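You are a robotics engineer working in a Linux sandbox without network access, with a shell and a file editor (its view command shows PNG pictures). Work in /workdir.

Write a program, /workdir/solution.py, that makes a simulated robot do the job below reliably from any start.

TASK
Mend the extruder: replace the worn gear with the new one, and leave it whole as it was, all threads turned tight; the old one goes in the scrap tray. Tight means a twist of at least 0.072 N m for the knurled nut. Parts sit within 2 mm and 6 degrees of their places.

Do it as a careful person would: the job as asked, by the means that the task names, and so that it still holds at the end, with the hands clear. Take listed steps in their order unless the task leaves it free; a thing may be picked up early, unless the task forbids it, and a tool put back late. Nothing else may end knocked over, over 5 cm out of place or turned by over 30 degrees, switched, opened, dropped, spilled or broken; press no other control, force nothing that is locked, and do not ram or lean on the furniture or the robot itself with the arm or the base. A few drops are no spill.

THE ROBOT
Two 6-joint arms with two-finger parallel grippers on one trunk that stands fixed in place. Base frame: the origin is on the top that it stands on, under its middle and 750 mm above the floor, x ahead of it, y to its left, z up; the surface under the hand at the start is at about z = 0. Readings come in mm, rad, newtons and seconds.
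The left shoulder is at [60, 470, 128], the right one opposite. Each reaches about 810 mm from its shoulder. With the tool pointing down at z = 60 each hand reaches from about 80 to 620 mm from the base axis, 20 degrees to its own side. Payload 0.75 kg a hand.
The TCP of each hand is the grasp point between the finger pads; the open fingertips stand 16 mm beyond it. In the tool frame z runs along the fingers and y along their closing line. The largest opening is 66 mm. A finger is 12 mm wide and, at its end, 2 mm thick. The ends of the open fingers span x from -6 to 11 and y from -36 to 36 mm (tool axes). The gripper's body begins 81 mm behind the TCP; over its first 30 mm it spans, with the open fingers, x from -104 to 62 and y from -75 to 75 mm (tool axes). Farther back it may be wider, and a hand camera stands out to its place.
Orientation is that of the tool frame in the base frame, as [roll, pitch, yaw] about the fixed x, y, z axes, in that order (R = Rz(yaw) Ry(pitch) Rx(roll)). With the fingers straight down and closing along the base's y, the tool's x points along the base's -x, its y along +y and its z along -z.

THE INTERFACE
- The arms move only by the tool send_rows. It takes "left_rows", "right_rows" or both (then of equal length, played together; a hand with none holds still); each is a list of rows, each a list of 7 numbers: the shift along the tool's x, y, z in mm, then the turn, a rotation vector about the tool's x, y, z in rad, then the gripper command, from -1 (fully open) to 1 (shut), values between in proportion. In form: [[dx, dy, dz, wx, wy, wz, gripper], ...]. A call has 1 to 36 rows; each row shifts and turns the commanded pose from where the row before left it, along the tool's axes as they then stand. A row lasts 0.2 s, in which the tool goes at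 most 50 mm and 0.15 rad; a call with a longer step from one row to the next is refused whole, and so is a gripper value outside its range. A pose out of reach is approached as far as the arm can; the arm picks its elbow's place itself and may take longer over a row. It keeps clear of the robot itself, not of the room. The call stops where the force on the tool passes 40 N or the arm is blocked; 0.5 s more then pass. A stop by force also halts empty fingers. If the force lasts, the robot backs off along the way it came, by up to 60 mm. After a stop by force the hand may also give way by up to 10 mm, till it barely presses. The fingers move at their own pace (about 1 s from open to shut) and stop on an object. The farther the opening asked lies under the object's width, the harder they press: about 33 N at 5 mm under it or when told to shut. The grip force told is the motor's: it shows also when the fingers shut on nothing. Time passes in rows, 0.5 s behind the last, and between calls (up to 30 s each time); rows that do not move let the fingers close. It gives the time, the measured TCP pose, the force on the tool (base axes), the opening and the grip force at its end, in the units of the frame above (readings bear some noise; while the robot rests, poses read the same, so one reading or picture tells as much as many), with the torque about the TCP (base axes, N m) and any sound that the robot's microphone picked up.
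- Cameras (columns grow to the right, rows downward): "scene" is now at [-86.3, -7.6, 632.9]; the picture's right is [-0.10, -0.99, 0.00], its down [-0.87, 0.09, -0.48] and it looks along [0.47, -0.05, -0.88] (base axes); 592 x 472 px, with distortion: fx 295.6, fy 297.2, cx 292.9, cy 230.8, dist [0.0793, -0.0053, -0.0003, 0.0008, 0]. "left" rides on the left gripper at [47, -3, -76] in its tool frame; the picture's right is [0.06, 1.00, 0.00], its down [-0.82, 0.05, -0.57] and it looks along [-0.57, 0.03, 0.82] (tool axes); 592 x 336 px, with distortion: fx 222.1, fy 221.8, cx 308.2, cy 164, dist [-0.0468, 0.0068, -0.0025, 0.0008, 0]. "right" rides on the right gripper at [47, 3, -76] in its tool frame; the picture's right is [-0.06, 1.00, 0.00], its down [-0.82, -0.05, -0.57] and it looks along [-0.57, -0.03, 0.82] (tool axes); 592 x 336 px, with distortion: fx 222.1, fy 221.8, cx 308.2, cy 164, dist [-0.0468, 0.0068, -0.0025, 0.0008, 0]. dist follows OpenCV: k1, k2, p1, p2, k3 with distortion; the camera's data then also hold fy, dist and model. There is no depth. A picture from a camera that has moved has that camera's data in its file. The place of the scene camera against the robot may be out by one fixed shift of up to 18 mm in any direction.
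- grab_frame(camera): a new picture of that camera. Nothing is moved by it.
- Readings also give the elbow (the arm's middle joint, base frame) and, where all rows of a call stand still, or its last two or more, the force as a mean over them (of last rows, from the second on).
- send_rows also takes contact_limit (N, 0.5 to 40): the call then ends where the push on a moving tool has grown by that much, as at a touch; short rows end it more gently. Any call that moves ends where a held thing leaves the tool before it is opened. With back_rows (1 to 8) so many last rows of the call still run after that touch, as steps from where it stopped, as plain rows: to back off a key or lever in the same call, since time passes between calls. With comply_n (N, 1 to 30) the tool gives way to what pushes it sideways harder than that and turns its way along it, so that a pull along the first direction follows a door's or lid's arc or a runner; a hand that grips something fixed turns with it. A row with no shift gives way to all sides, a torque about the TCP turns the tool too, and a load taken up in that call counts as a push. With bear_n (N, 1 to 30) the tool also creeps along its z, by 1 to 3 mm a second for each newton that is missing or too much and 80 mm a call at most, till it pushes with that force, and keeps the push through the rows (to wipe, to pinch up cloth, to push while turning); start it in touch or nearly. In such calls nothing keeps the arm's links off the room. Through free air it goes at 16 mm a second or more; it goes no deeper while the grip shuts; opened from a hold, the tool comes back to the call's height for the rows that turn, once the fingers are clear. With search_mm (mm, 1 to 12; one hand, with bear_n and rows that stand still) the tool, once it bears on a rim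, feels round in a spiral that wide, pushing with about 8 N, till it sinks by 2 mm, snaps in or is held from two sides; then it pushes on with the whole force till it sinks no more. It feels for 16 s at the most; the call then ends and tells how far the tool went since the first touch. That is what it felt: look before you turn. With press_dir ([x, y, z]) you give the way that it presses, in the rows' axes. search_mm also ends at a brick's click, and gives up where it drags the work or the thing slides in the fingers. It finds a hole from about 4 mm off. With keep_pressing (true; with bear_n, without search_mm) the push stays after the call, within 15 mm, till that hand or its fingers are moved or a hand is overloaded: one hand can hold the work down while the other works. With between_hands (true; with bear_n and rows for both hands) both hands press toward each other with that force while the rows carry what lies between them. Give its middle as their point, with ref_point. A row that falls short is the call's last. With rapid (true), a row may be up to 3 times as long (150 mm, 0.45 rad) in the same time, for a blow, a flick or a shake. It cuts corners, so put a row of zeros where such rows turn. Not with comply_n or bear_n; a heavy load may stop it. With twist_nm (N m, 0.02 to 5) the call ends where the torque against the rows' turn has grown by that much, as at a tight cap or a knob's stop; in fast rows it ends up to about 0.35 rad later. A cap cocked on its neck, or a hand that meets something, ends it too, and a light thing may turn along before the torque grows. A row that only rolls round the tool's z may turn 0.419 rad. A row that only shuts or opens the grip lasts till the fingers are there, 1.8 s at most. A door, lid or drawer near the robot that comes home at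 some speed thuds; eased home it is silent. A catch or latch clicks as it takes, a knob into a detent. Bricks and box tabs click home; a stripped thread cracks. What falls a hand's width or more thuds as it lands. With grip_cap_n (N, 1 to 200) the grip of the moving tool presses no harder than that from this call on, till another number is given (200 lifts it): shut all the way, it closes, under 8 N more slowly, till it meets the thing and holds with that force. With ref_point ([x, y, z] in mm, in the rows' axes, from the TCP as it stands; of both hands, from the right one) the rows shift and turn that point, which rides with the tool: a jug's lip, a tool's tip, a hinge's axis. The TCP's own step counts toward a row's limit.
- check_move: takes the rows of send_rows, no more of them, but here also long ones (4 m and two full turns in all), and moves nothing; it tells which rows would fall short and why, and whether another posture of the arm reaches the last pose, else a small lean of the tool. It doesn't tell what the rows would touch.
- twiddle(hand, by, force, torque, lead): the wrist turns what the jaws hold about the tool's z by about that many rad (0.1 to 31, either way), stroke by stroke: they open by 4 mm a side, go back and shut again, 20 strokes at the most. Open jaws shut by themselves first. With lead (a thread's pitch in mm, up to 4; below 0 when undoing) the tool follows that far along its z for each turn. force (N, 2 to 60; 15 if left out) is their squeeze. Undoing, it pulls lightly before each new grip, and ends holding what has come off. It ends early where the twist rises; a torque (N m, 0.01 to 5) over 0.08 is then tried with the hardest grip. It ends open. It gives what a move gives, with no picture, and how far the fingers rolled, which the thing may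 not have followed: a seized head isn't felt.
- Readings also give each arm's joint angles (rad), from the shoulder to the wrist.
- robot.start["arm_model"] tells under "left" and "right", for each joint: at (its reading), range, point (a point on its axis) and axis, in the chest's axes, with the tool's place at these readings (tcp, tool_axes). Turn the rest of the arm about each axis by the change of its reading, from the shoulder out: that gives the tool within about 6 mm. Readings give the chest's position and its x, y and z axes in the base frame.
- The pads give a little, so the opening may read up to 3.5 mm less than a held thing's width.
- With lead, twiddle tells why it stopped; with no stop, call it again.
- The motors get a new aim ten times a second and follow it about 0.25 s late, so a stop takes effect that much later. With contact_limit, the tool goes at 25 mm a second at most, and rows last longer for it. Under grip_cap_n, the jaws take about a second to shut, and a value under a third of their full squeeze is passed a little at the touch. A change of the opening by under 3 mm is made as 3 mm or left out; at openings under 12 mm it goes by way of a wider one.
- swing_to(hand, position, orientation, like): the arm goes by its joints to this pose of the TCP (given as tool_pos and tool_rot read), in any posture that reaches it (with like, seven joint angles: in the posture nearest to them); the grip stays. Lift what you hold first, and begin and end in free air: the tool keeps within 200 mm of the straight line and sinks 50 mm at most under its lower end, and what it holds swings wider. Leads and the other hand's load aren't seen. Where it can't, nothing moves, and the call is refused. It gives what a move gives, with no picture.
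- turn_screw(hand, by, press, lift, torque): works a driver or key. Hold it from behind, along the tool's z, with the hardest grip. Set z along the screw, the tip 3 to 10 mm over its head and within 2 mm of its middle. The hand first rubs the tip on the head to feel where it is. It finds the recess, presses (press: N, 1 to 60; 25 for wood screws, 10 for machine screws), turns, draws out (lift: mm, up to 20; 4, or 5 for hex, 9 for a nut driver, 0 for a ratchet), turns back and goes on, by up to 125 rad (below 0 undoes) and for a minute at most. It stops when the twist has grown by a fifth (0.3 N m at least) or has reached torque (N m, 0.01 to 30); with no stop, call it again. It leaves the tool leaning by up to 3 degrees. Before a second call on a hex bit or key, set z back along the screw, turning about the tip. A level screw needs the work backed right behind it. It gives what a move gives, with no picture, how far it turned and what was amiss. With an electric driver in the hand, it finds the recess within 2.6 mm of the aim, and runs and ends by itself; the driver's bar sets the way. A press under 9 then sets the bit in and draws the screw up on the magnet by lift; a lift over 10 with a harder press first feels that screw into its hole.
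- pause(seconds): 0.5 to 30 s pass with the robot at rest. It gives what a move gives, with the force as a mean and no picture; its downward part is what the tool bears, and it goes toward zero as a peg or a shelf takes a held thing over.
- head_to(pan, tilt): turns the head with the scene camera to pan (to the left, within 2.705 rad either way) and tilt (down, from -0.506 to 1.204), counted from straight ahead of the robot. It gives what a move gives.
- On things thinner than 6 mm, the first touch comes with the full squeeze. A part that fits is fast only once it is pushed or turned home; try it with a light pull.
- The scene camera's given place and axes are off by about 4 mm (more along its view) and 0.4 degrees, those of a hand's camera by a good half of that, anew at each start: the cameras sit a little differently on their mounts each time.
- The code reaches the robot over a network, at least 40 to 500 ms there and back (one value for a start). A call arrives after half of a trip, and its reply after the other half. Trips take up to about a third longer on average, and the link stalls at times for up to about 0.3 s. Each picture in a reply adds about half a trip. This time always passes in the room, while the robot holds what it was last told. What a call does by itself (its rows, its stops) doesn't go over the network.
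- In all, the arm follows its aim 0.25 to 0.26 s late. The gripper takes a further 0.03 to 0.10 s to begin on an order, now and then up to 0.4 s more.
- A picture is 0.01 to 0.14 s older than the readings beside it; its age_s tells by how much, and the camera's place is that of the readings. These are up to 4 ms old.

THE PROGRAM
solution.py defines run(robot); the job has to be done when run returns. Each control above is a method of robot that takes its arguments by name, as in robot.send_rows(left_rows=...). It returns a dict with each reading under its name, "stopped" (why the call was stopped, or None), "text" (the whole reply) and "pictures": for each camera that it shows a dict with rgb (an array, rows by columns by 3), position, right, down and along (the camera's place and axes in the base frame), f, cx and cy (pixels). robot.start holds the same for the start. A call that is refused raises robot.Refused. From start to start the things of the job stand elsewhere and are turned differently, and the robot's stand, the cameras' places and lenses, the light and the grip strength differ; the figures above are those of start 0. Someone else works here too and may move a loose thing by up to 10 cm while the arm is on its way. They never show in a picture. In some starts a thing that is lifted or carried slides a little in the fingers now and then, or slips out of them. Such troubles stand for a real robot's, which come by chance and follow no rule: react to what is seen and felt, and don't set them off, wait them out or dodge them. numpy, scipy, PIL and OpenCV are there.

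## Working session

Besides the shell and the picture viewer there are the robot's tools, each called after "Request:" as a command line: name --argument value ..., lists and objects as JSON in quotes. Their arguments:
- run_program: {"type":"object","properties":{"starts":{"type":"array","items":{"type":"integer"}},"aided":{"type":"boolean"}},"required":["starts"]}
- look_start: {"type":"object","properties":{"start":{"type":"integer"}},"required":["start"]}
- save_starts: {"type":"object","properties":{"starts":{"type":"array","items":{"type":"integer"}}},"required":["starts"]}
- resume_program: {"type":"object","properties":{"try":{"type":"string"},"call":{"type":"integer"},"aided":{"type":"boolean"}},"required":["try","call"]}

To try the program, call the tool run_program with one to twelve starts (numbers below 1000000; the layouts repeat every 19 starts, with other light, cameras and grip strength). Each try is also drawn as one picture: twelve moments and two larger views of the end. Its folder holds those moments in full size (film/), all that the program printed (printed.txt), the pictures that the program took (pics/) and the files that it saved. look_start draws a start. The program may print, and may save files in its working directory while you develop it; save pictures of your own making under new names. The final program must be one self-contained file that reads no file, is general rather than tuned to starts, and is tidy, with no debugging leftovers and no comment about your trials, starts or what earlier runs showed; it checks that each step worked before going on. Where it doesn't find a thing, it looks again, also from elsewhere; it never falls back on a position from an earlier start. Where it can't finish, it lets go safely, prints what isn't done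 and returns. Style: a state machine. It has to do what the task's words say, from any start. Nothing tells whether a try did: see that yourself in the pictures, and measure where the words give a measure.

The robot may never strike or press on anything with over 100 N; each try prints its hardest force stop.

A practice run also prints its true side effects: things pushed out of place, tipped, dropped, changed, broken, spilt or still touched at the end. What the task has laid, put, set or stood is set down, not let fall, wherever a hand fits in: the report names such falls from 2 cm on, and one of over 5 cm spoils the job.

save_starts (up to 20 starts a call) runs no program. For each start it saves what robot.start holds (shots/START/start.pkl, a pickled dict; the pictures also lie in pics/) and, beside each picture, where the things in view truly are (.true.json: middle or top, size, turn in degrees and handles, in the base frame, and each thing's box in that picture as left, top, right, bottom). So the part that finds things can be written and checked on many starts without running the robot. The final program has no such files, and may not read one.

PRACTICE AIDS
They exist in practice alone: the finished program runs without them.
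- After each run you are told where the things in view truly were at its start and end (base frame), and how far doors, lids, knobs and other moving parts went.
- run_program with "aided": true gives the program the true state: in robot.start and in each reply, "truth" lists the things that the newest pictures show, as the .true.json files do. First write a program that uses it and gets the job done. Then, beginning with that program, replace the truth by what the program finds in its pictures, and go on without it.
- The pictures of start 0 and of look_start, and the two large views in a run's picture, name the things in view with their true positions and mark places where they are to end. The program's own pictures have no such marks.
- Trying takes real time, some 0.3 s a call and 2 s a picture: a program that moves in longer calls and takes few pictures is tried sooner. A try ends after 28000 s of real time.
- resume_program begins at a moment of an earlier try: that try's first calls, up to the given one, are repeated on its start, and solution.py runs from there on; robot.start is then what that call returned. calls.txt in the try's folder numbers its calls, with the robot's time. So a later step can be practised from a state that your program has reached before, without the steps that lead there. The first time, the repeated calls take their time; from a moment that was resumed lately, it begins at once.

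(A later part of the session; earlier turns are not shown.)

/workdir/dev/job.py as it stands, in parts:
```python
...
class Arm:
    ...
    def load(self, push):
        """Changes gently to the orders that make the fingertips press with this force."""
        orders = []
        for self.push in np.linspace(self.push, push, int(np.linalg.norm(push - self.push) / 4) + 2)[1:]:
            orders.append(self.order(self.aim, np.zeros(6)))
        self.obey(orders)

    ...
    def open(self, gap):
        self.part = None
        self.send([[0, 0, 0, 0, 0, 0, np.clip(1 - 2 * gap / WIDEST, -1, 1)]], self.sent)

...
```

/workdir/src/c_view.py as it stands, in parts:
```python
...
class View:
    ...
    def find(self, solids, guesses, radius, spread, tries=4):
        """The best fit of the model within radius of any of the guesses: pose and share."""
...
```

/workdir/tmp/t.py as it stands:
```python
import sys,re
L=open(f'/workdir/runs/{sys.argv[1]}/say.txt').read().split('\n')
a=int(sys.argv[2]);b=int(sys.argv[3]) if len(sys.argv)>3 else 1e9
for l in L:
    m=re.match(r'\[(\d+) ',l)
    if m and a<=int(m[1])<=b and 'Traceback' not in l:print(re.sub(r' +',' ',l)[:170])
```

```bash
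cd /workdir && cat tmp/slips.py; python3 tmp/slips.py 036 039 040 041 | cut -c1-220
```

```text
import pickle,glob,sys,re,numpy as np
for d in sorted(sum([glob.glob(f'/workdir/runs/{r}_*') for r in sys.argv[1:]],[])):
    try:C=pickle.load(open(d+'/calls.pkl','rb'))
    except Exception:continue
    S=open(d+'/say.txt').read();inj=[int(x) for x in re.findall(r'\[(\d+) \d+s\] INJECTED drop',S)]
    ev=sorted({int(x) for x in re.findall(r'\[(\d+) \d+s\] Trouble in \w+: .*(?:slipped|held thing)',S)})
    for n in ev:
        if any(0<=n-i<6 for i in inj):continue
        print(d.split('/')[-1],re.search(r'\[%d \d+s\] Trouble in (.*)'%n,S)[1][:70])
        prev=None
        for c in C[n-5:n]:
            if 'time' not in c[3]:continue
            side='left' if 'left_rows' in c[2] else 'right' if 'right_rows' in c[2] else prev or 'right';prev=side
            p=np.array(c[3][side+'_tool_pos']);T=[t for t in c[3].get('truth') or [] if t['name'] in('knurled nut','extruder cover','worn gear','new gear')]
            t=min(T,key=lambda t:np.linalg.norm(np.array(t['centre'][:2])-p[:2]))
            print('   ',c[0],round(c[3]['time'],1),len(c[2].get(side+'_rows',[])),side[0],p.round(),c[3][side+'_finger_gap'],t['name'][:7],t['centre'],t['tilt'],(c[3]['stopped'] or '')[:17])
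039_start17 scrap_gear: the worn gear has slipped out
    386 571.2 5 l [165.  64.  25.] 35.6 worn ge [163.0, 58.0, 9.0] 0 
    387 572.5 1 l [165.  64.  23.] 16.7 worn ge [163.0, 57.0, 9.0] 0 
    388 573.5 2 l [165.  62.  51.] 16.7 worn ge [163.0, 56.0, 37.0] 0 
    389 575.5 9 l [175.  76. 137.] 0.0 worn ge [192.0, 34.0, 9.0] 90 stopped in row 4 
    390 577.2 0 l [175.  76. 137.] 0.0 worn ge [192.0, 34.0, 9.0] 90 
040_start40 take_off_nut: the right arm was stopped: stopped in row 6 (right hand)
    176 308.3 3 r [ 182. -220.  109.] 28.1 knurled [176.0, -213.0, 94.0] 0 
    177 309.6 1 r [ 182. -220.  109.] 16.3 knurled [176.0, -213.0, 94.0] 0 
    178 310.9 2 r [ 182. -220.  109.] 16.3 knurled [176.0, -213.0, 94.0] 0 
    179 313.3 14 r [ 175. -219.  109.] 0.0 knurled [181.0, -217.0, 94.0] 0 stopped in row 6 
    180 315.2 0 r [ 175. -219.  109.] 0.0 knurled [181.0, -217.0, 94.0] 0 
040_start41 take_off_nut: the knurled nut has slipped out
    568 1018.6 2 r [181. -98.  18.] 16.1 knurled [183.0, -100.0, 7.0] 1 
    569 1020.0 2 r [181. -98.  18.] 16.1 knurled [183.0, -100.0, 7.0] 1 
    570 1021.3 1 r [181. -98.  18.] 16.6 knurled [183.0, -100.0, 7.0] 0 
    571 1022.2 1 r [181. -98.  18.] 0.0 knurled [218.0, -139.0, 7.0] 0 stopped in row 1 
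    572 1024.2 0 r [181. -98.  18.] 0.0 knurled [218.0, -139.0, 7.0] 0 
040_start43 take_off_gear: the left arm was stopped: stopped in row 1 (left hand):
    300 487.8 3 l [ 221. -156.   76.] 19.6 worn ge [210.0, -201.0, 63.0] 0 
    301 489.9 7 l [ 222. -170.   77.] 20.7 worn ge [210.0, -201.0, 63.0] 0 
    302 491.3 3 l [ 222. -170.   77.] 20.4 worn ge [210.0, -201.0, 63.0] 0 
    303 491.9 3 l [ 222. -171.   78.] 19.6 worn ge [210.0, -201.0, 63.0] 0 stopped in row 1 
    304 493.6 0 l [ 222. -171.   78.] 19.6 worn ge [210.0, -201.0, 63.0] 0 
040_start46 fit_gear: the new gear has slipped out
    481 750.1 3 r [143. -11.  27.] 35.9 new gea [142.0, -9.0, 9.0] 0 
    482 751.5 1 r [143. -11.  27.] 16.9 new gea [142.0, -9.0, 9.0] 0 
    483 752.6 2 r [143. -10.  51.] 16.9 new gea [142.0, -9.0, 34.0] 0 
    484 755.4 13 r [164. -77. 141.] 0.0 knurled [70.0, -139.0, 7.0] 0 stopped in row 8 
    485 757.1 0 r [164. -77. 141.] 0.0 knurled [70.0, -139.0, 7.0] 0 
040_start49 take_off_cover: the cover has slipped out
    315 552.1 2 r [ 147. -174.  104.] 41.4 extrude [150.0, -176.0, 88.0] 1 
    316 553.4 2 r [ 147. -174.  106.] 41.4 extrude [150.0, -176.0, 91.0] 1 
    317 554.7 2 r [ 147. -173.  109.] 39.7 extrude [150.0, -176.0, 78.0] 0 
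    318 555.4 2 r [ 147. -173.  111.] 0.0 extrude [150.0, -176.0, 78.0] 0 stopped in row 1 
    319 557.3 0 r [ 147. -173.  111.] 0.0 extrude [150.0, -176.0, 78.0] 0 
041_start50 take_off_gear: the worn gear has slipped out
    474 847.8 1 r [ 207. -249.   77.] 23.9 worn ge [214.0, -251.0, 63.0] 0 
    475 849.1 1 r [ 207. -249.   75.] 23.9 worn ge [214.0, -251.0, 63.0] 0 
    476 850.5 1 r [ 208. -249.   75.] 16.7 worn ge [214.0, -251.0, 63.0] 0 
    477 852.5 2 r [ 212. -253.  129.] 0.0 worn ge [209.0, -253.0, 65.0] 0 stopped in row 2 
    478 854.5 0 r [ 212. -253.  128.] 0.0 worn ge [209.0, -253.0, 65.0] 0 
041_start50 recover: the new gear has slipped out
    614 1107.1 1 r [214.  24.  18.] 16.7 new gea [227.0, 36.0, 13.0] 0 
    615 1108.5 2 r [212.  23.  44.] 16.7 new gea [226.0, 35.0, 39.0] 0 
    616 1109.7 1 r [212.  23.  43.] 16.7 new gea [226.0, 34.0, 38.0] 0 Traceback (most recent call last):
  File "/workdir/tmp/slips.py", line 15, in <module>
    t=min(T,key=lambda t:np.linalg.norm(np.array(t['centre'][:2])-p[:2]))
ValueError: min() iterable argument is empty
```

```bash
cd /workdir && python3 tmp/t.py 041_start54 305 420 | cut -c1-200
```

```text
[305 484s] HEARD thud
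[305 484s] INJECTED drop knurled nut [ 156.02 -192.48 134.97]
[307 487s] lies [('knurled nut', [31.0, -67.0, 7.0], -158.0, 0), ('knurled nut', [82.0, -140.0, 7.0], -158.0, 0)]
[308 488s] Trouble in take_off_nut: the knurled nut has slipped out
[308 488s] STATE recover [('extruder', [189.0, -201.0, 46.0], -138.0, 0), ('extruder cover', [189.0, -201.0, 77.0], -138.0, 2), ('new gear', [227.0, 46.0, 13.0], -86.0, 0
[309 489s] load [0. 0. 0.] at [ 155.11 -192.36 134.91] F [-0.3 0.4 -1.1]
[313 494s] load [0. 0. 0.] at [189.02 341.13 202.09] F [-1.8 0.9 -0.7]
[317 498s] glance v47 True 0.95 [ 179.77 -196.79 0.05] -138.2
[317 498s] STATE search [('extruder', [189.0, -201.0, 46.0], -138.0, 0), ('extruder cover', [189.0, -201.0, 77.0], -138.0, 2), ('new gear', [227.0, 46.0, 13.0], -86.0, 0)
[321 508s] glance v48 True 0.97 [ 179.93 -197.04 0.14] -138.2
[324 514s] glance v49 True 0.94 [ 179.66 -196.99 0.15] -138.0
[327 523s] glance v50 True 0.87 [ 180.03 -197.27 -0.04] -138.3
[327 523s] lift knurled nut None [(0.13, array([0.1 , 0.07, 4.69]))]
[331 528s] recognise ['v51'] knurled nut None
[337 540s] recognise ['v52'] knurled nut None
[341 548s] recognise ['v53'] knurled nut None
[345 553s] recognise ['v54'] knurled nut (array([277.92, -17.46, 8.49]), array([1. , 0.02, 0. ]), [np.float64(0.89)])
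[354 570s] recognise ['v55', 'v56', 'v57'] knurled nut None
[358 577s] recognise ['v58'] knurled nut (array([273.96, 40.78, 9.49]), array([ 1. , -0.02, -0. ]), [np.float64(0.78)])
[358 577s] Trouble in search: a pose is out of reach
[358 577s] STATE recover [('extruder', [189.0, -201.0, 46.0], -138.0, 0), ('extruder cover', [189.0, -201.0, 77.0], -138.0, 2), ('new gear', [227.0, 46.0, 13.0], -86.0, 0
[359 580s] load [0. 0. 0.] at [250.76 -35.54 134.38] F [-1.2 -3.2 -0.6]
[363 584s] load [0. 0. 0.] at [188.87 342.15 200.59] F [-0.9 1.5 -3.2]
[367 589s] glance v59 True 0.9 [ 179.74 -197.1 0.14] -138.2
[367 589s] STATE search [('extruder', [189.0, -201.0, 46.0], -138.0, 0), ('extruder cover', [189.0, -201.0, 77.0], -138.0, 2), ('new gear', [227.0, 46.0, 13.0], -86.0, 0)
[371 597s] glance v60 True 0.96 [ 179.85 -197.1 0.14] -138.2
[374 603s] glance v61 True 0.94 [ 179.79 -196.96 0.29] -138.0
[377 612s] glance v62 True 0.91 [ 179.9 -197.21 0.13] -138.2
[377 612s] lift knurled nut None [(0.13, array([0.05, 0.01, 4.59]))]
[381 617s] recognise ['v63'] knurled nut None
[387 629s] recognise ['v64'] knurled nut None
[391 637s] recognise ['v65'] knurled nut None
[395 642s] recognise ['v66'] knurled nut None
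[400 654s] recognise ['v67'] knurled nut None
[405 665s] recognise ['v68'] knurled nut None
[408 675s] STOPPED stopped in row 12 (left hand): the force on the tool passed its limit at 44 N (the readings are from after the stop); the commanded pose is now the mea
[409 676s] Trouble in search: the left arm was stopped: stopped in row 12 (left hand): the force on the tool passed its limit at 44 N (the readings are from after the sto
[409 676s] STATE recover [('extruder', [189.0, -201.0, 46.0], -138.0, 0), ('extruder cover', [189.0, -201.0, 77.0], -138.0, 2), ('new gear', [227.0, 46.0, 13.0], -86.0, 0
[409 676s] Not done: cut
```

```bash
cd /workdir && sed -i "s/t=min(T,key=lambda t:np.linalg.norm(np.array(t\['centre'\]\[:2\])-p\[:2\]))/t=min(T,key=lambda t:np.linalg.norm(np.array(t['centre'][:2])-p[:2]),default=dict(name='-',centre=0,tilt=0))/" tmp/slips.py && python3 tmp/slips.py 041 | cut -c1-220; python3 - <<'E'
import pickle,numpy as np
C=pickle.load(open('/workdir/runs/041_start54/calls.pkl','rb'))
for c in C[344:410]:
    if 'time' not in c[3]: continue
    r=c[3]; print(c[0],c[1],{k:len(v) for k,v in c[2].items() if 'rows' in k},np.round(r['left_tool_pos']),np.round(r['left_tool_rot'],1),np.round(r['right_tool_pos']),np.round(r['right_tool_rot'],1)) if c[1]=='send_rows' else None
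E
```

```text
041_start50 take_off_gear: the worn gear has slipped out
    474 847.8 1 r [ 207. -249.   77.] 23.9 worn ge [214.0, -251.0, 63.0] 0 
    475 849.1 1 r [ 207. -249.   75.] 23.9 worn ge [214.0, -251.0, 63.0] 0 
    476 850.5 1 r [ 208. -249.   75.] 16.7 worn ge [214.0, -251.0, 63.0] 0 
    477 852.5 2 r [ 212. -253.  129.] 0.0 worn ge [209.0, -253.0, 65.0] 0 stopped in row 2 
    478 854.5 0 r [ 212. -253.  128.] 0.0 worn ge [209.0, -253.0, 65.0] 0 
041_start50 recover: the new gear has slipped out
    614 1107.1 1 r [214.  24.  18.] 16.7 new gea [227.0, 36.0, 13.0] 0 
    615 1108.5 2 r [212.  23.  44.] 16.7 new gea [226.0, 35.0, 39.0] 0 
    616 1109.7 1 r [212.  23.  43.] 16.7 new gea [226.0, 34.0, 38.0] 0 
    617 1112.1 2 r [208.  26.  81.] 0.0 - 0 0 stopped in row 2 
    618 1114.1 0 r [208.  26.  82.] 0.0 - 0 0 
041_start50 recover: the right arm was stopped: stopped in row 1 (right hand): the
    616 1109.7 1 r [212.  23.  43.] 16.7 new gea [226.0, 34.0, 38.0] 0 
    617 1112.1 2 r [208.  26.  81.] 0.0 - 0 0 stopped in row 2 
    618 1114.1 0 r [208.  26.  82.] 0.0 - 0 0 
    619 1115.7 1 r [208.  27.  82.] 0.0 - 0 0 stopped in row 1 
    620 1117.7 0 r [208.  27.  82.] 0.0 - 0 0 
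041_start54 take_off_nut: the knurled nut has slipped out
    181 281.7 15 r [  70. -131.   49.] 16.0 knurled [78.0, -143.0, 34.0] 1 
    182 283.0 0 r [  70. -130.   48.] 16.0 knurled [78.0, -143.0, 33.0] 1 
    184 285.5 6 r [  72. -129.   31.] 0.0 knurled [83.0, -140.0, 7.0] 0 stopped in row 5 
    185 287.3 0 r [  72. -129.   31.] 0.0 knurled [83.0, -140.0, 7.0] 0 
041_start57 fit_nut: the knurled nut has slipped out
    735 1080.8 6 r [  50. -176.   23.] 36.3 knurled [50.0, -166.0, 7.0] 0 
    736 1082.0 1 r [  50. -177.   22.] 16.3 knurled [50.0, -168.0, 7.0] 0 
    737 1083.1 2 r [  50. -176.   48.] 16.3 knurled [51.0, -165.0, 33.0] 0 
    738 1085.2 5 r [  77. -194.  140.] 0.0 - 0 0 stopped in row 5 
    739 1086.8 0 r [  77. -194.  140.] 0.0 - 0 0 
041_start60 recover: the new gear has slipped out
    607 882.6 1 r [217.  21.  22.] 16.8 new gea [229.0, 26.0, 13.0] 0 
    608 883.7 2 r [218.  20.  46.] 16.8 new gea [230.0, 25.0, 37.0] 1 
    609 884.7 1 r [219.  21.  46.] 16.8 new gea [231.0, 26.0, 38.0] 1 
    610 887.0 5 r [220.  21. 118.] 0.0 new gea [316.0, -53.0, 9.0] 90 stopped in row 5 
    611 888.7 0 r [220.  21. 118.] 0.0 new gea [316.0, -53.0, 9.0] 90 
346 send_rows {'right_rows': 8} [188. 329. 202.] [-3.1  0.   2.4] [239.  33.  54.] [3.1 0.  2.4]
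349 send_rows {'right_rows': 21} [188. 329. 202.] [-3.1  0.   2.4] [239. -52.  55.] [-3.1  0.  -2.3]
352 send_rows {'right_rows': 13} [188. 329. 202.] [-3.1  0.   2.4] [222. -11.  54.] [ 3.1  0.  -3.1]
355 send_rows {'right_rows': 1} [188. 329. 202.] [-3.1  0.   2.4] [221. -12.  53.] [ 3.1  0.  -3.1]
356 send_rows {'right_rows': 11} [188. 329. 202.] [-3.1  0.   2.4] [258. -30. 134.] [3.1 0.  2.4]
359 send_rows {'right_rows': 1} [188. 329. 202.] [-3.1  0.   2.4] [257. -30. 135.] [3.1 0.  2.4]
360 send_rows {'right_rows': 1} [188. 329. 202.] [-3.1  0.   2.4] [257. -30. 135.] [3.1 0.  2.4]
361 send_rows {'right_rows': 3} [188. 329. 202.] [-3.1  0.   2.4] [257. -30. 147.] [3.1 0.  2.4]
362 send_rows {'right_rows': 3} [188. 329. 202.] [-3.1  0.   2.4] [258. -29. 179.] [3.1 0.  2.4]
363 send_rows {'left_rows': 1} [189. 329. 202.] [-3.1  0.   2.4] [258. -30. 180.] [3.1 0.  2.4]
364 send_rows {'left_rows': 1} [189. 328. 202.] [-3.1  0.   2.4] [258. -30. 180.] [3.1 0.  2.4]
365 send_rows {'right_rows': 8} [189. 328. 202.] [-3.1  0.   2.4] [ 185. -189.  159.] [3.1 0.  2.4]
368 send_rows {'right_rows': 1} [189. 328. 202.] [-3.1  0.   2.4] [ 185. -189.  159.] [3.1 0.  2.4]
369 send_rows {'right_rows': 19} [189. 328. 202.] [-3.1  0.   2.4] [ 184. -176.  138.] [-3.1  0.  -1.9]
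372 send_rows {'right_rows': 17} [189. 328. 202.] [-3.1  0.   2.4] [ 180. -164.  138.] [3.1 0.  2.6]
375 send_rows {'right_rows': 32} [189. 328. 202.] [-3.1  0.   2.4] [ 195. -171.  138.] [-3.1 -0.  -0.2]
378 send_rows {'right_rows': 1} [189. 328. 202.] [-3.1  0.   2.4] [ 196. -171.  138.] [-3.1 -0.  -0.2]
379 send_rows {'right_rows': 4} [189. 328. 202.] [-3.1  0.   2.4] [ 162. -185.  136.] [-3.1 -0.  -0.2]
382 send_rows {'right_rows': 20} [189. 328. 202.] [-3.1  0.   2.4] [ 199. -339.  200.] [-3.1  0.  -2.3]
384 send_rows {'right_rows': 1} [189. 329. 202.] [-3.1  0.   2.4] [ 199. -339.  200.] [-3.1  0.  -2.3]
385 send_rows {'right_rows': 8} [189. 329. 202.] [-3.1  0.   2.4] [ 243. -196.  135.] [-3.1  0.  -2.3]
388 send_rows {'right_rows': 1} [189. 329. 202.] [-3.1  0.   2.4] [ 244. -195.  136.] [-3.1  0.  -2.3]
389 send_rows {'right_rows': 18} [189. 329. 202.] [-3.1  0.   2.4] [  74. -110.  142.] [ 3.1 -0.   2.1]
392 send_rows {'right_rows': 1} [189. 329. 202.] [-3.1  0.   2.4] [  74. -110.  143.] [ 3.1 -0.   2.1]
393 send_rows {'right_rows': 9} [189. 329. 202.] [-3.1  0.   2.4] [259. -72. 138.] [3.1 0.  2.1]
396 send_rows {'right_rows': 18} [189. 329. 202.] [-3.1  0.   2.4] [ 199. -338.  200.] [-3.1  0.  -2.3]
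397 send_rows {'left_rows': 1} [189. 329. 202.] [-3.1  0.   2.4] [ 199. -338.  200.] [-3.1  0.  -2.3]
398 send_rows {'left_rows': 13} [163.  27. 130.] [-3.1 -0.   2.4] [ 199. -338.  200.] [-3.1  0.  -2.3]
401 send_rows {'left_rows': 13} [191. 327. 201.] [-3.1  0.   2.4] [ 199. -339.  200.] [-3.1  0.  -2.3]
402 send_rows {'right_rows': 1} [190. 327. 201.] [-3.1  0.   2.4] [ 199. -339.  200.] [-3.1  0.  -2.3]
403 send_rows {'right_rows': 13} [190. 327. 201.] [-3.1  0.   2.4] [255. -38. 141.] [-3.1  0.  -2.4]
406 send_rows {'right_rows': 13} [190. 327. 202.] [-3.1  0.   2.4] [ 198. -337.  201.] [-3.1  0.  -2.3]
407 send_rows {'left_rows': 1} [190. 327. 202.] [-3.1  0.   2.4] [ 198. -337.  201.] [-3.1  0.  -2.3]
408 send_rows {'left_rows': 12} [241.  92. 137.] [-3.1 -0.   2.5] [ 198. -337.  201.] [-3.1  0.  -2.3]
```

View /workdir/runs/041_start54/film.png

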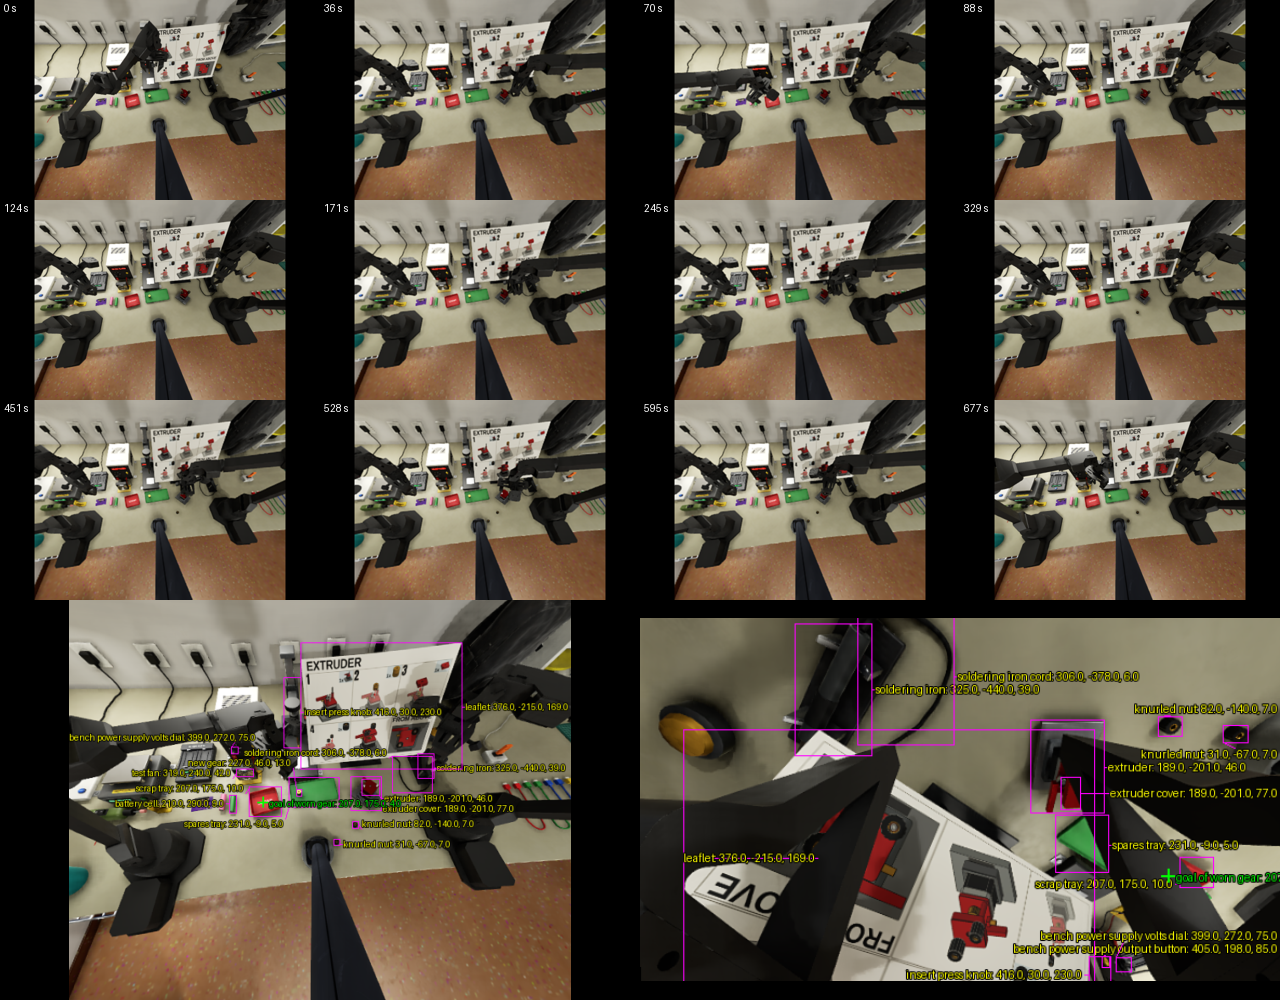

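```bash
cd /workdir && python3 - <<'E'
import json,glob
seen={}
for f in sorted(glob.glob('shots/*/pics/*scene*.true.json'))[:19]:
    d=json.load(open(f))
    d=d if isinstance(d,list) else d.get('things',d)
    for t in d:
        if t['name'] not in seen: seen[t['name']]=(f.split('/')[1],{k:v for k,v in t.items() if k not in('name','box')})
for k,v in seen.items(): print(k,str(v)[:200])
E
```

```text
extruder ('0', {'centre': [163.0, -225.0, 46.0], 'size': [90.0, 70.0, 91.0], 'yaw': -91.0, 'tilt': 0, 'foot_top_z': [0.0, 91.0]})
extruder cover ('0', {'centre': [163.0, -225.0, 77.0], 'size': [42.0, 42.0, 9.0], 'yaw': -91.0, 'tilt': 0, 'foot_top_z': [73.0, 82.0]})
new gear ('0', {'centre': [226.0, 12.0, 13.0], 'size': [18.0, 18.0, 18.0], 'yaw': -88.0, 'tilt': 0, 'foot_top_z': [4.0, 22.0]})
knurled nut ('0', {'centre': [148.0, -209.0, 89.0], 'size': [18.0, 18.0, 14.0], 'yaw': -91.0, 'tilt': 0, 'foot_top_z': [82.0, 96.0]})
scrap ('0', {'top': [205.0, 134.0, 4.0], 'size': [94.0, 84.0], 'yaw': -99.0})
leaflet ('0', {'centre': [376.0, -265.0, 169.0], 'size': [420.0, 143.0, 338.0], 'yaw': -90.0, 'tilt': 0, 'foot_top_z': [0.0, 338.0]})
soldering iron ('0', {'centre': [325.0, -490.0, 39.0], 'size': [18.0, 200.0, 18.0], 'yaw': -90.0, 'tilt': 2, 'foot_top_z': [28.0, 51.0]})
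cell charger test button ('0', {'centre': [330.0, 390.0, 25.0], 'handles': [[330.0, 390.0, 28.0]], 'moves': 'slides', 'axis': [0.0, 0.0, -1.0], 'now': -0.0, 'shut_open': [0.0, 3.0]})
cell charger ('0', {'centre': [400.0, 390.0, 17.0], 'size': [120.0, 170.0, 34.0], 'yaw': -90.0, 'tilt': 0, 'foot_top_z': [0.0, 34.0]})
iron rest ('0', {'centre': [300.0, -490.0, 24.0], 'size': [60.0, 170.0, 48.0], 'yaw': -90.0, 'tilt': 0, 'foot_top_z': [0.0, 48.0]})
soldering iron cord ('0', {'centre': [306.0, -428.0, 6.0], 'corners': [[450.0, -465.0, 25.0], [398.0, -384.0, 3.0], [192.0, -428.0, 3.0], [201.0, -486.0, 17.0]], 'top_z': 36.0})
reflow hot plate start button ('0', {'centre': [252.0, 525.0, 28.0], 'handles': [[249.0, 525.0, 28.0]], 'moves': 'slides', 'axis': [1.0, 0.0, 0.0], 'now': -0.0, 'shut_open': [0.0, 3.0]})
rough bracket ('0', {'centre': [220.0, 470.0, 21.0], 'size': [45.0, 30.0, 42.0], 'yaw': -90.0, 'tilt': 0, 'foot_top_z': [0.0, 42.0]})
tip cleaner ('0', {'centre': [440.0, -600.0, 20.0], 'size': [64.0, 64.0, 40.0], 'yaw': -90.0, 'tilt': 0, 'foot_top_z': [0.0, 40.0]})
bench power supply volts dial ('0', {'centre': [399.0, 222.0, 75.0], 'handles': [[394.0, 222.0, 75.0]], 'moves': 'turns', 'axis': [1.0, 0.0, 0.0], 'pivot': [408.0, 222.0, 75.0], 'now': 0.0, 'shut_open': [0.0, 180.0]})
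soldering station power switch ('1', {'centre': [457.0, -422.0, 68.0], 'handles': [[455.0, -422.0, 59.0]], 'moves': 'turns', 'axis': [0.0, -1.0, 0.0], 'pivot': [459.0, -422.0, 68.0], 'now': -7.0, 'shut_open': [-7.0, 7.0]})
bench power supply power switch ('10', {'centre': [403.0, 340.0, 28.0], 'handles': [[400.0, 340.0, 19.0]], 'moves': 'turns', 'axis': [0.0, -1.0, 0.0], 'pivot': [404.0, 340.0, 28.0], 'now': -7.0, 'shut_open': [-7.0, 7.0]})
bench power supply output button ('10', {'centre': [405.0, 248.0, 85.0], 'handles': [[403.0, 248.0, 85.0]], 'moves': 'slides', 'axis': [1.0, 0.0, 0.0], 'now': -0.0, 'shut_open': [0.0, 3.0]})
test fan ('10', {'centre': [319.0, 290.0, 42.0], 'moves': 'turns', 'axis': [-1.0, 0.0, 0.0], 'pivot': [327.0, 290.0, 42.0], 'now': 0.0, 'shut_open': [0.0, 360.0]})
pasted board ('11', {'centre': [225.0, 400.0, 6.0], 'size': [70.0, 50.0, 12.0], 'yaw': -86.0, 'tilt': 0, 'foot_top_z': [0.0, 12.0]})
worn gear ('3', {'centre': [251.0, -205.0, 63.0], 'size': [18.0, 18.0, 18.0], 'yaw': -88.0, 'tilt': 0, 'foot_top_z': [54.0, 72.0]})
insert press knob ('3', {'centre': [416.0, 130.0, 230.0], 'handles': [[360.0, 130.0, 284.0]], 'moves': 'slides', 'axis': [0.0, 0.0, -1.0], 'now': -0.0, 'shut_open': [0.0, 75.0]})
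spares tray ('3', {'centre': [218.0, 68.0, 5.0], 'size': [180.0, 96.0, 9.0], 'yaw': -82.0, 'tilt': 0, 'foot_top_z': [0.0, 9.0]})
scrap tray ('3', {'centre': [206.0, 264.0, 10.0], 'size': [100.0, 90.0, 20.0], 'yaw': -73.0, 'tilt': 0, 'foot_top_z': [0.0, 20.0]})
```

```bash
cd /workdir && python3 tmp/t.py 041_start57 389 432 | cut -c1-200;  python3 tmp/t.py 041_start57 739 830 | grep -v "load\|STATE" | cut -c1-200
```

```text
[389 571s] Trouble in take_off_gear: the worn gear has slipped out
[389 571s] STATE recover [('extruder', [163.0, -225.0, 46.0], -135.0, 0), ('extruder cover', [107.0, -109.0, 5.0], -179.0, 0), ('new gear', [226.0, 12.0, 13.0], -88.0, 0)
[390 572s] load [0. 0. 0.] at [ 162.5 -156.51 134.6 ] F [0.5 0.4 0.6]
[394 577s] load [0. 0. 0.] at [176.15 344.01 211.8 ] F [ 1.5 -0.1 0.6]
[398 580s] glance v47 True 0.83 [ 171.69 -232.37 0.28] -135.3
[398 580s] STATE search [('extruder', [163.0, -225.0, 46.0], -135.0, 0), ('extruder cover', [107.0, -109.0, 5.0], -179.0, 0), ('new gear', [226.0, 12.0, 13.0], -88.0, 0),
[402 585s] recognise ['v48'] worn gear (array([ 162.05, -173.96, 8.94]), array([ 0.99, -0.16, 0. ]), [np.float64(1.02)])
[411 600s] recognise ['v49', 'v50', 'v51'] worn gear (array([ 161.89, -173.3 , 8.06]), array([ 0.99, -0.15, 0. ]), [np.float64(1.01), np.float64(1.04), np.float64(1.1)])
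[411 600s] STATE rescue [('extruder', [163.0, -225.0, 46.0], -135.0, 0), ('extruder cover', [107.0, -109.0, 5.0], -179.0, 0), ('new gear', [226.0, 12.0, 13.0], -88.0, 0),
[417 611s] spot v52 3 worn gear [ 162.17 -173.42 7.83] [ 0.99 -0.15 0. ] 1.11
[417 611s] grip [ 159.8 -173.05 20.83] z [ 0. 0. -1.] (18, 25) ease -58 righting [0. 1.57] [('worn gear', [153.0, -167.0, 9.0], 82.0, 90)]
[426 624s] settle 5 [-0.59 0.77 0.09] [ 0.12 0.02 -0.07]
[427 626s] Trouble in rescue: the right hand does not get to its place
[427 626s] STATE recover [('extruder', [169.0, -218.0, 46.0], -149.0, 0), ('extruder cover', [107.0, -109.0, 5.0], -179.0, 0), ('new gear', [226.0, 12.0, 13.0], -88.0, 0)
[428 627s] load [0. 0. 0.] at [ 160.71 -166.32 28.45] F [-5.6 3.7 1.1]
[432 631s] load [0. 0. 0.] at [170.13 345.64 218.79] F [ 2.3 -0.6 1.4]
[739 1087s] Trouble in fit_nut: the knurled nut has slipped out
[746 1093s] glance v93 True 0.91 [ 183.09 -220.46 -0.28] -96.6
[750 1099s] recognise ['v94'] knurled nut (array([ 20.26, -176.29, 6.98]), array([-0., 0., -1.]), [np.float64(1.12)])
[759 1115s] recognise ['v95', 'v96', 'v97'] knurled nut (array([ 20.53, -174.89, 6.88]), array([-0., 0., -1.]), [np.float64(1.26), np.float64(1.27), np.float64(1.11)])
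[765 1126s] spot v98 3 knurled nut [ 21.76 -174.17 6.82] [ 0. 0. -1.] 1.25
[765 1126s] grip [ 12.75 -170.79 16.28] z [ 0.47 -0.18 -0.87] (18, 36) ease 54 righting [0.66 1.95] [('knurled nut', [43.0, -270.0, 7.0], -68.0, 0), ('knurled nut', [51.0
[771 1138s] settle 2 [ 0.3 0.27 -0.1 ] [-0.02 0.2 -0.6 ]
[776 1145s] Trouble in rescue: the right hand does not get to its place
[785 1156s] glance v100 True 0.85 [ 183.07 -220.38 -0.32] -96.8
[789 1161s] recognise ['v101'] knurled nut (array([ 21.71, -175.43, 7.34]), array([ 0., -0., -1.]), [np.float64(1.24)])
[798 1178s] recognise ['v102', 'v103', 'v104'] knurled nut (array([ 22.48, -174.63, 7.09]), array([ 0., -0., -1.]), [np.float64(1.16), np.float64(1.25), np.float64(1.29)]
[804 1188s] spot v105 3 knurled nut [ 21.88 -173.68 7.13] [ 0. -0. -1.] 1.23
[804 1188s] grip [ 12.83 -176.92 16.59] z [ 0.47 0.17 -0.87] (18, 36) ease 84 righting [0.66 1.95] [('knurled nut', [43.0, -270.0, 7.0], -68.0, 0), ('knurled nut', [51.0,
[809 1200s] settle 1 [-0.56 1.29 0.72] [-0.22 -0.12 -0.26]
[817 1211s] Trouble in rescue: the right hand does not get to its place
[827 1222s] glance v107 True 0.93 [ 183.5 -220.2 -0.04] -96.6
```

```bash
cd /workdir && cat > tmp/c.py <<'E'
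import pickle,sys,numpy as np
C=pickle.load(open(f'/workdir/runs/{sys.argv[1]}/calls.pkl','rb'));s=sys.argv[4] if len(sys.argv)>4 else 'right'
np.set_printoptions(precision=2,suppress=True,linewidth=200)
for c in C:
    r=c[3]
    if int(sys.argv[2])<=c[0]<=int(sys.argv[3]) and 'time' in r:
        rows=np.array(c[2].get(s+'_rows',[[0]*7]))
        print(c[0],len(c[2].get(s+'_rows',[])),'d',rows[:,:3].sum(0).round(1),np.round(r[s+'_tool_pos'],1),'F',np.round(r[s+'_contact_force']),'gap',r[s+'_finger_gap'],'q',np.round(r[s+'_joint angles'],2)[[0,1,3,4,5,6]],r['text'][:r['text'].find('time')].strip()[-150:] if 'reach' in r['text'] or 'clear' in r['text'] or r['stopped'] else '')
E
python3 tmp/c.py 041_start57 765 778; python3 tmp/c.py 041_start57 806 818;  python3 tmp/c.py 041_start57 417 428; python3 - <<'E'
import pickle
C=pickle.load(open('/workdir/runs/041_start57/calls.pkl','rb'))
print(C[773][3]['text'])
E
```

```text
766 25 d [-11.8  22.9  11.5] [ -10.  -174.3   50.8] F [ 1. -4. -1.] gap 35.9 q [ 1.98  0.26  1.93 -0.27  1.38 -0.71] 
767 0 d [0 0 0] [  -9.7 -174.    50.7] F [ 2. -2. -0.] gap 35.9 q [ 1.98  0.26  1.93 -0.27  1.38 -0.71] 
769 1 d [0. 0. 0.] [  -9.8 -173.9   50.7] F [ 1. -3.  0.] gap 35.9 q [ 1.98  0.26  1.93 -0.27  1.38 -0.71] 
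770 6 d [ 7.5 -0.9 29.3] [   3.9 -179.5   30.6] F [-0.  0.  2.] gap 35.9 q [ 1.95  0.28  2.   -0.29  1.3  -0.7 ] 
771 3 d [-0.   2.4 -2.8] [   5.6 -182.2   27.8] F [-0.  4. -1.] gap 35.9 q [ 1.95  0.28  2.01 -0.3   1.28 -0.7 ] 
772 6 d [-0.6 -1.6 17.3] [   8.4 -183.6   19.4] F [-2.  1.  9.] gap 36.3 q [ 1.95  0.29  2.03 -0.31  1.25 -0.69] 
773 3 d [-0.9  0.3  1.7] [   8.3 -183.6   19.3] F [-1. -1. 12.] gap 36.3 q [ 1.95  0.29  2.03 -0.31  1.25 -0.69] 
774 3 d [ 0.5 -0.4  1.3] [   8.3 -183.5   19.3] F [-1. -2. 14.] gap 36.3 q [ 1.95  0.29  2.03 -0.31  1.25 -0.69] 
775 3 d [-0.1  0.1  1. ] [   8.3 -183.5   19.2] F [-4. -1. 17.] gap 36.3 q [ 1.95  0.29  2.03 -0.31  1.25 -0.69] 
776 3 d [-0. -0.  1.] [   8.3 -183.5   19.2] F [-3. -1. 20.] gap 36.3 q [ 1.95  0.29  2.03 -0.31  1.25 -0.69] 
777 1 d [ -1.   -1.1 -12.8] [   8.2 -183.7   19.4] F [-0. -2.  1.] gap 36.3 q [ 1.95  0.29  2.03 -0.31  1.25 -0.69] 
778 1 d [0. 0. 0.] [   8.1 -183.7   19.5] F [-1. -1. -1.] gap 35.9 q [ 1.95  0.29  2.03 -0.31  1.25 -0.69] 
806 0 d [0 0 0] [  -2.2 -195.8   43.9] F [1. 1. 2.] gap 35.9 q [ 2.1   0.06  2.25 -0.51  1.07 -1.08] 
808 1 d [0. 0. 0.] [  -2.2 -195.9   43.8] F [0. 0. 1.] gap 35.9 q [ 2.1   0.06  2.25 -0.51  1.07 -1.08] 
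809 6 d [ 7.4 -1.2 25.2] [  12.3 -190.1   26.3] F [0. 1. 2.] gap 35.9 q [ 2.06  0.11  2.27 -0.56  1.   -1.07] 
810 6 d [-1.   0.4 12.1] [  16.9 -189.1   16.8] F [-3. -1.  9.] gap 36.3 q [ 2.05  0.13  2.29 -0.58  0.96 -1.04] 
811 3 d [-1.7  0.5  0.9] [  16.8 -189.2   16.7] F [-4.  0. 12.] gap 36.3 q [ 2.05  0.12  2.3  -0.59  0.95 -1.04] 
812 3 d [ 0.4 -1.3  0.1] [  16.8 -189.3   16.6] F [-2. -4. 14.] gap 36.3 q [ 2.05  0.12  2.3  -0.59  0.95 -1.04] 
813 3 d [-0.1 -0.4  0.3] [  16.8 -189.3   16.6] F [-1. -4. 14.] gap 36.3 q [ 2.05  0.12  2.3  -0.59  0.95 -1.04] 
814 3 d [-0.2  0.2  0.6] [  16.8 -189.3   16.6] F [-2. -4. 14.] gap 36.3 q [ 2.05  0.12  2.3  -0.59  0.95 -1.04] 
815 3 d [-0.2  0.3  0.7] [  16.8 -189.2   16.6] F [-2. -5. 17.] gap 36.3 q [ 2.05  0.12  2.3  -0.59  0.95 -1.04] 
816 3 d [-0.  -0.1  0.3] [  16.8 -189.2   16.6] F [-0. -6. 15.] gap 36.3 q [ 2.05  0.12  2.3  -0.59  0.95 -1.04] 
817 3 d [-0.2  0.3  0.7] [  16.8 -189.2   16.6] F [-0. -7. 18.] gap 36.3 q [ 2.05  0.12  2.3  -0.59  0.95 -1.04] 
818 1 d [ 2.6 -3.6 -9.7] [  16.7 -189.3   16.8] F [-1.  1.  0.] gap 36.3 q [ 2.05  0.12  2.3  -0.59  0.95 -1.04] 
418 12 d [-8.2  0.5 84.1] [ 144.6 -174.2   58.6] F [-4.  0. 10.] gap 36.3 q [1.24 0.02 2.15 0.09 1.   1.31] 
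419 0 d [0 0 0] [ 144.7 -174.2   58.6] F [-3.  1. 11.] gap 35.9 q [1.24 0.02 2.15 0.09 1.   1.32] 
421 1 d [0. 0. 0.] [ 144.4 -175.8   58.5] F [-4. -2. 13.] gap 25.5 q [1.24 0.02 2.15 0.09 1.   1.32] 
422 6 d [-4.4  1.4 22.4] [ 142.8 -171.1   36. ] F [-5.  3.  4.] gap 24.8 q [1.25 0.07 2.18 0.1  0.92 1.31] 
423 3 d [-8.6  0.4 -5.1] [ 151.2 -173.6   35.7] F [-6.  3.  1.] gap 24.8 q [1.23 0.07 2.18 0.09 0.92 1.31] 
424 3 d [ 0.6 -0.6 -0.6] [ 151.1 -173.8   35.7] F [-4.  3.  0.] gap 24.8 q [1.23 0.07 2.18 0.09 0.92 1.31] 
425 3 d [-0.8  0.3 -0.2] [ 151.1 -173.8   35.8] F [-4.  5. -0.] gap 24.4 q [1.23 0.07 2.18 0.09 0.92 1.31] 
426 3 d [-0.3 -0.4  0.4] [ 151.2 -173.8   35.9] F [-6.  4.  0.] gap 24.4 q [1.23 0.07 2.18 0.09 0.92 1.31] 
427 6 d [-0.  -2.4 16.8] [ 152.6 -169.2   30.9] F [-7.  5. 16.] gap 24.4 q [1.23 0.08 2.18 0.09 0.88 1.3 ] 
428 1 d [  0.5   8.8 -12. ] [ 152.2 -169.1   31. ] F [-6.  4.  1.] gap 24.4 q [1.23 0.08 2.18 0.1  0.88 1.3 ] 
time: 1142.7
left_tool_pos: [178.6, 332.5, 216.8]
left_tool_rot: [-3.135, -0.003, 2.283]
left_contact_force: [-0.2, 1.0, -0.4]
left_mean force: [0.09, 0.31, 0.09]
left_moment: [0.0, 0.0, -0.03]
left_finger_gap: 65.9
left_finger_force: 0.1
left_joint angles: [0.85, -0.59, 0.0, 2.142, 0.007, 1.595, -0.009]
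left_elbow: [-18.0, 558.1, 409.9]
right_tool_pos: [8.3, -183.5, 19.3]
right_tool_rot: [3.028, -0.494, -0.307]
right_contact_force: [-1.4, -1.9, 14.2]
right_mean force: [-2.16, -1.33, 14.08]
right_moment: [-0.2, 0.06, -0.1]
right_finger_gap: 36.3
right_finger_force: 0.7
right_joint angles: [1.95, 0.29, 0.0, 2.03, -0.312, 1.253, -0.691]
right_elbow: [7.1, -337.0, 397.9]
right joints allow a turn about the tool's z of: [3.665, -2.269]
chest position: [0.0, -0.1, 127.9]
chest axes: [[1.0, 0.0, 0.0], [0.0, 1.0, -0.0001], [0.0, 0.0001, 1.0]]
head pan, tilt: [0.009, 1.201]
```

```bash
cd /workdir && python3 tmp/t.py 041_start52 355 376 | cut -c1-160; python3 tmp/c.py 041_start52 362 376 left; python3 tmp/t.py 041_start52 500 700 | grep -v "load\|STATE\|glance" | cut -c1-200
```

```text
[360 535s] settle 8 [ 0.61 -0.59 1.3 ] [-0.12 -0.18 0.22]
[375 556s] Trouble in take_off_gear: the left hand does not get to its place
[375 556s] STATE recover [('extruder', [159.0, -192.0, 46.0], -141.0, 0), ('extruder cover', [182.0, -320.0, 5.0], -165.0, 0), ('new gear', [198.0, 60.0, 13.0],
[376 556s] load [0. 0. 0.] at [ 189.05 -340.02 200.21] F [2.2 1.4 1.2]
362 3 d [-17.4   4.   -9.9] [ 160.8 -161.9   74.8] F [ 1. -6. -3.] gap 20.2 q [ 1.34  0.63  1.63  2.49  0.38 -2.62] 
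363 3 d [15.8  1.4  8.4] [ 159.6 -162.3   68.6] F [-1.  4.  1.] gap 20.2 q [ 1.34  0.64  1.62  2.48  0.39 -2.61] 
364 3 d [-22.5   0.5  -6.6] [ 161.3 -163.    75.9] F [ 1.  1. -3.] gap 20.2 q [ 1.34  0.63  1.62  2.48  0.39 -2.61] 
365 3 d [24.5 -3.8  7.1] [ 161.8 -162.4   67.8] F [-1.  3.  2.] gap 20.2 q [ 1.34  0.64  1.62  2.48  0.38 -2.61] 
366 3 d [-20.   -1.   -7.7] [ 159.6 -163.1   75. ] F [ 0. -3. -3.] gap 20.2 q [ 1.34  0.63  1.62  2.46  0.39 -2.59] 
367 3 d [23.6  2.6  6.4] [ 161.7 -162.4   66.7] F [0. 3. 1.] gap 20.2 q [ 1.34  0.65  1.62  2.48  0.38 -2.61] 
368 3 d [-24.4  -1.2  -7.1] [ 161.1 -163.1   73.5] F [ 2. -3. -2.] gap 20.2 q [ 1.34  0.64  1.62  2.48  0.38 -2.6 ] 
369 3 d [24.9 -0.1  5.8] [ 159.9 -162.7   66.6] F [-1.  1.  1.] gap 20.2 q [ 1.34  0.65  1.62  2.46  0.39 -2.6 ] 
370 3 d [-21.   -0.1  -7.3] [ 160.7 -163.1   73.1] F [ 0. -2. -3.] gap 20.2 q [ 1.34  0.64  1.62  2.47  0.38 -2.6 ] 
371 3 d [22.2 -0.5  6.4] [ 160.8 -162.5   66.6] F [-0.  3.  1.] gap 20.2 q [ 1.34  0.65  1.62  2.46  0.38 -2.59] 
372 3 d [-21.7  -0.5  -7.6] [ 161.8 -163.4   73.9] F [ 2. -3. -2.] gap 20.2 q [ 1.34  0.64  1.62  2.48  0.38 -2.6 ] 
373 3 d [22.8 -0.6  6.3] [ 160.3 -163.    68. ] F [-0.  1.  2.] gap 20.2 q [ 1.34  0.64  1.62  2.47  0.39 -2.6 ] 
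374 3 d [-21.8   1.1  -7.3] [ 161.8 -163.4   75.3] F [ 1. -4. -2.] gap 20.2 q [ 1.34  0.63  1.62  2.48  0.38 -2.61] 
375 3 d [22.  -1.   6.7] [ 160.3 -162.7   65.6] F [0. 1. 1.] gap 20.2 q [ 1.34  0.65  1.62  2.47  0.39 -2.6 ] 
376 0 d [0 0 0] [ 160.3 -162.7   65.5] F [0. 1. 2.] gap 20.2 q [ 1.34  0.65  1.62  2.47  0.39 -2.6 ] 
[502 745s] recognise ['v62'] worn gear None
[506 752s] recognise ['v63'] worn gear None
[510 758s] recognise ['v64'] worn gear None
[514 765s] recognise ['v65'] worn gear None
[518 772s] recognise ['v66'] worn gear None
[523 781s] recognise ['v67'] worn gear (array([223.09, -98.16, 9.7 ]), array([ 0.58, -0.81, 0. ]), [np.float64(0.97)])
[533 806s] recognise ['v68', 'v69', 'v70'] worn gear (array([222.69, -96.82, 9.09]), array([ 0.59, -0.81, 0. ]), [np.float64(0.9), np.float64(0.91), np.float64(0.89)])
[539 820s] spot v71 3 worn gear [222.5 -96.81 9.06] [ 0.59 -0.81 0. ] 0.79
[539 820s] grip [216.82 -89.05 18.52] z [ 0.3 -0.4 -0.87] (18, 36) ease 33 righting [-0. -2.09] [('worn gear', [224.0, -96.0, 9.0], -143.0, 90)]
[547 832s] settle 4 [1.04 1.24 1.74] [ 0.25 -0.06 -0.17]
[553 841s] Trouble in scrap_gear: the right hand does not get to its place
[566 856s] recognise ['v74'] worn gear (array([ 221.37, -100.07, 9.61]), array([ 0.59, -0.8 , 0. ]), [np.float64(0.91)])
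[575 878s] recognise ['v75', 'v76', 'v77'] worn gear (array([220.51, -99.75, 10.95]), array([ 0.59, -0.81, -0. ]), [np.float64(0.76), np.float64(1.11), np.float64(1.04)])
[581 889s] spot v78 3 worn gear [220.39 -99.4 9.51] [ 0.59 -0.81 0. ] 0.85
[581 889s] grip [ 217.48 -101.51 22.51] z [ 0. 0. -1.] (np.float64(18.0), np.float64(36.0)) ease -24 righting [0. 1.57] [('worn gear', [222.0, -98.0, 9.0], -144.0, 90)]
[587 901s] settle 2 [-0.49 -0.25 -0.35] [-0.02 0.11 -0.15]
[599 917s] Trouble in scrap_gear: the right hand does not get to its place
[612 932s] recognise ['v81'] worn gear (array([ 220.92, -100.22, 9.29]), array([ 0.59, -0.81, -0. ]), [np.float64(0.89)])
[621 952s] recognise ['v82', 'v83', 'v84'] worn gear (array([219.82, -99.99, 9.14]), array([ 0.59, -0.81, 0. ]), [np.float64(1.0), np.float64(0.86), np.float64(0.72)])
[627 965s] spot v85 3 worn gear [220.4 -98.95 8.75] [ 0.57 -0.82 0. ] 0.85
[627 965s] grip [214.93 -91.04 18.21] z [ 0.28 -0.41 -0.87] (18, 36) ease 33 righting [-0. -2.09] [('worn gear', [222.0, -98.0, 9.0], -144.0, 90)]
[632 973s] settle 1 [ 1.16 -0.3 -1.23] [-0.06 0.53 -0.42]
[634 976s] Trouble in scrap_gear: the right hand does not get to its place
[648 993s] recognise ['v88'] worn gear (array([220.85, -99.7 , 8.33]), array([ 0.58, -0.82, -0. ]), [np.float64(1.0)])
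[657 1014s] recognise ['v89', 'v90', 'v91'] worn gear (array([ 220.42, -100. , 10.05]), array([ 0.59, -0.81, 0. ]), [np.float64(0.74), np.float64(1.05), np.float64(1.02)]
[663 1025s] spot v92 3 worn gear [220.45 -99.21 9.09] [ 0.58 -0.82 0. ] 0.86
[663 1025s] grip [ 225.99 -107.05 22.09] z [ 0. 0. -1.] (18, 36) ease -9 righting [0. 1.57] [('worn gear', [222.0, -98.0, 9.0], -144.0, 90)]
[669 1038s] settle 2 [ 1.24 0.07 -0.11] [ 0.08 -0.29 -0.03]
[670 1040s] settle 1 [ 0.27 -0.12 0.47] [ 0.14 -0.08 -0.17]
[671 1041s] shut 16.5
[675 1046s] hold v94 0.74 [17.44 -0.18 15.08] [-0.15 89.22 0.15]
[678 1051s] settle 3 [ 0.24 -1.39 -1.08] [-0.39 -0.15 -0.17]
[684 1058s] glide -24 False lag [0.3 0.88 1.56] z 27.5 Fz [0.7, 1.2, 0.4, 1.3, 5.2, 7.1]
[689 1064s] put [199.44 -15.63 79.26] [-0. -0. -1.] [('extruder cover', [182.0, -320.0, 5.0], -165.0, 0), ('new gear', [200.0, 61.0, 13.0], -89.0, 0), ('knurled nut', [46
[689 1064s] Trouble in scrap_gear: the worn gear may have rolled
```

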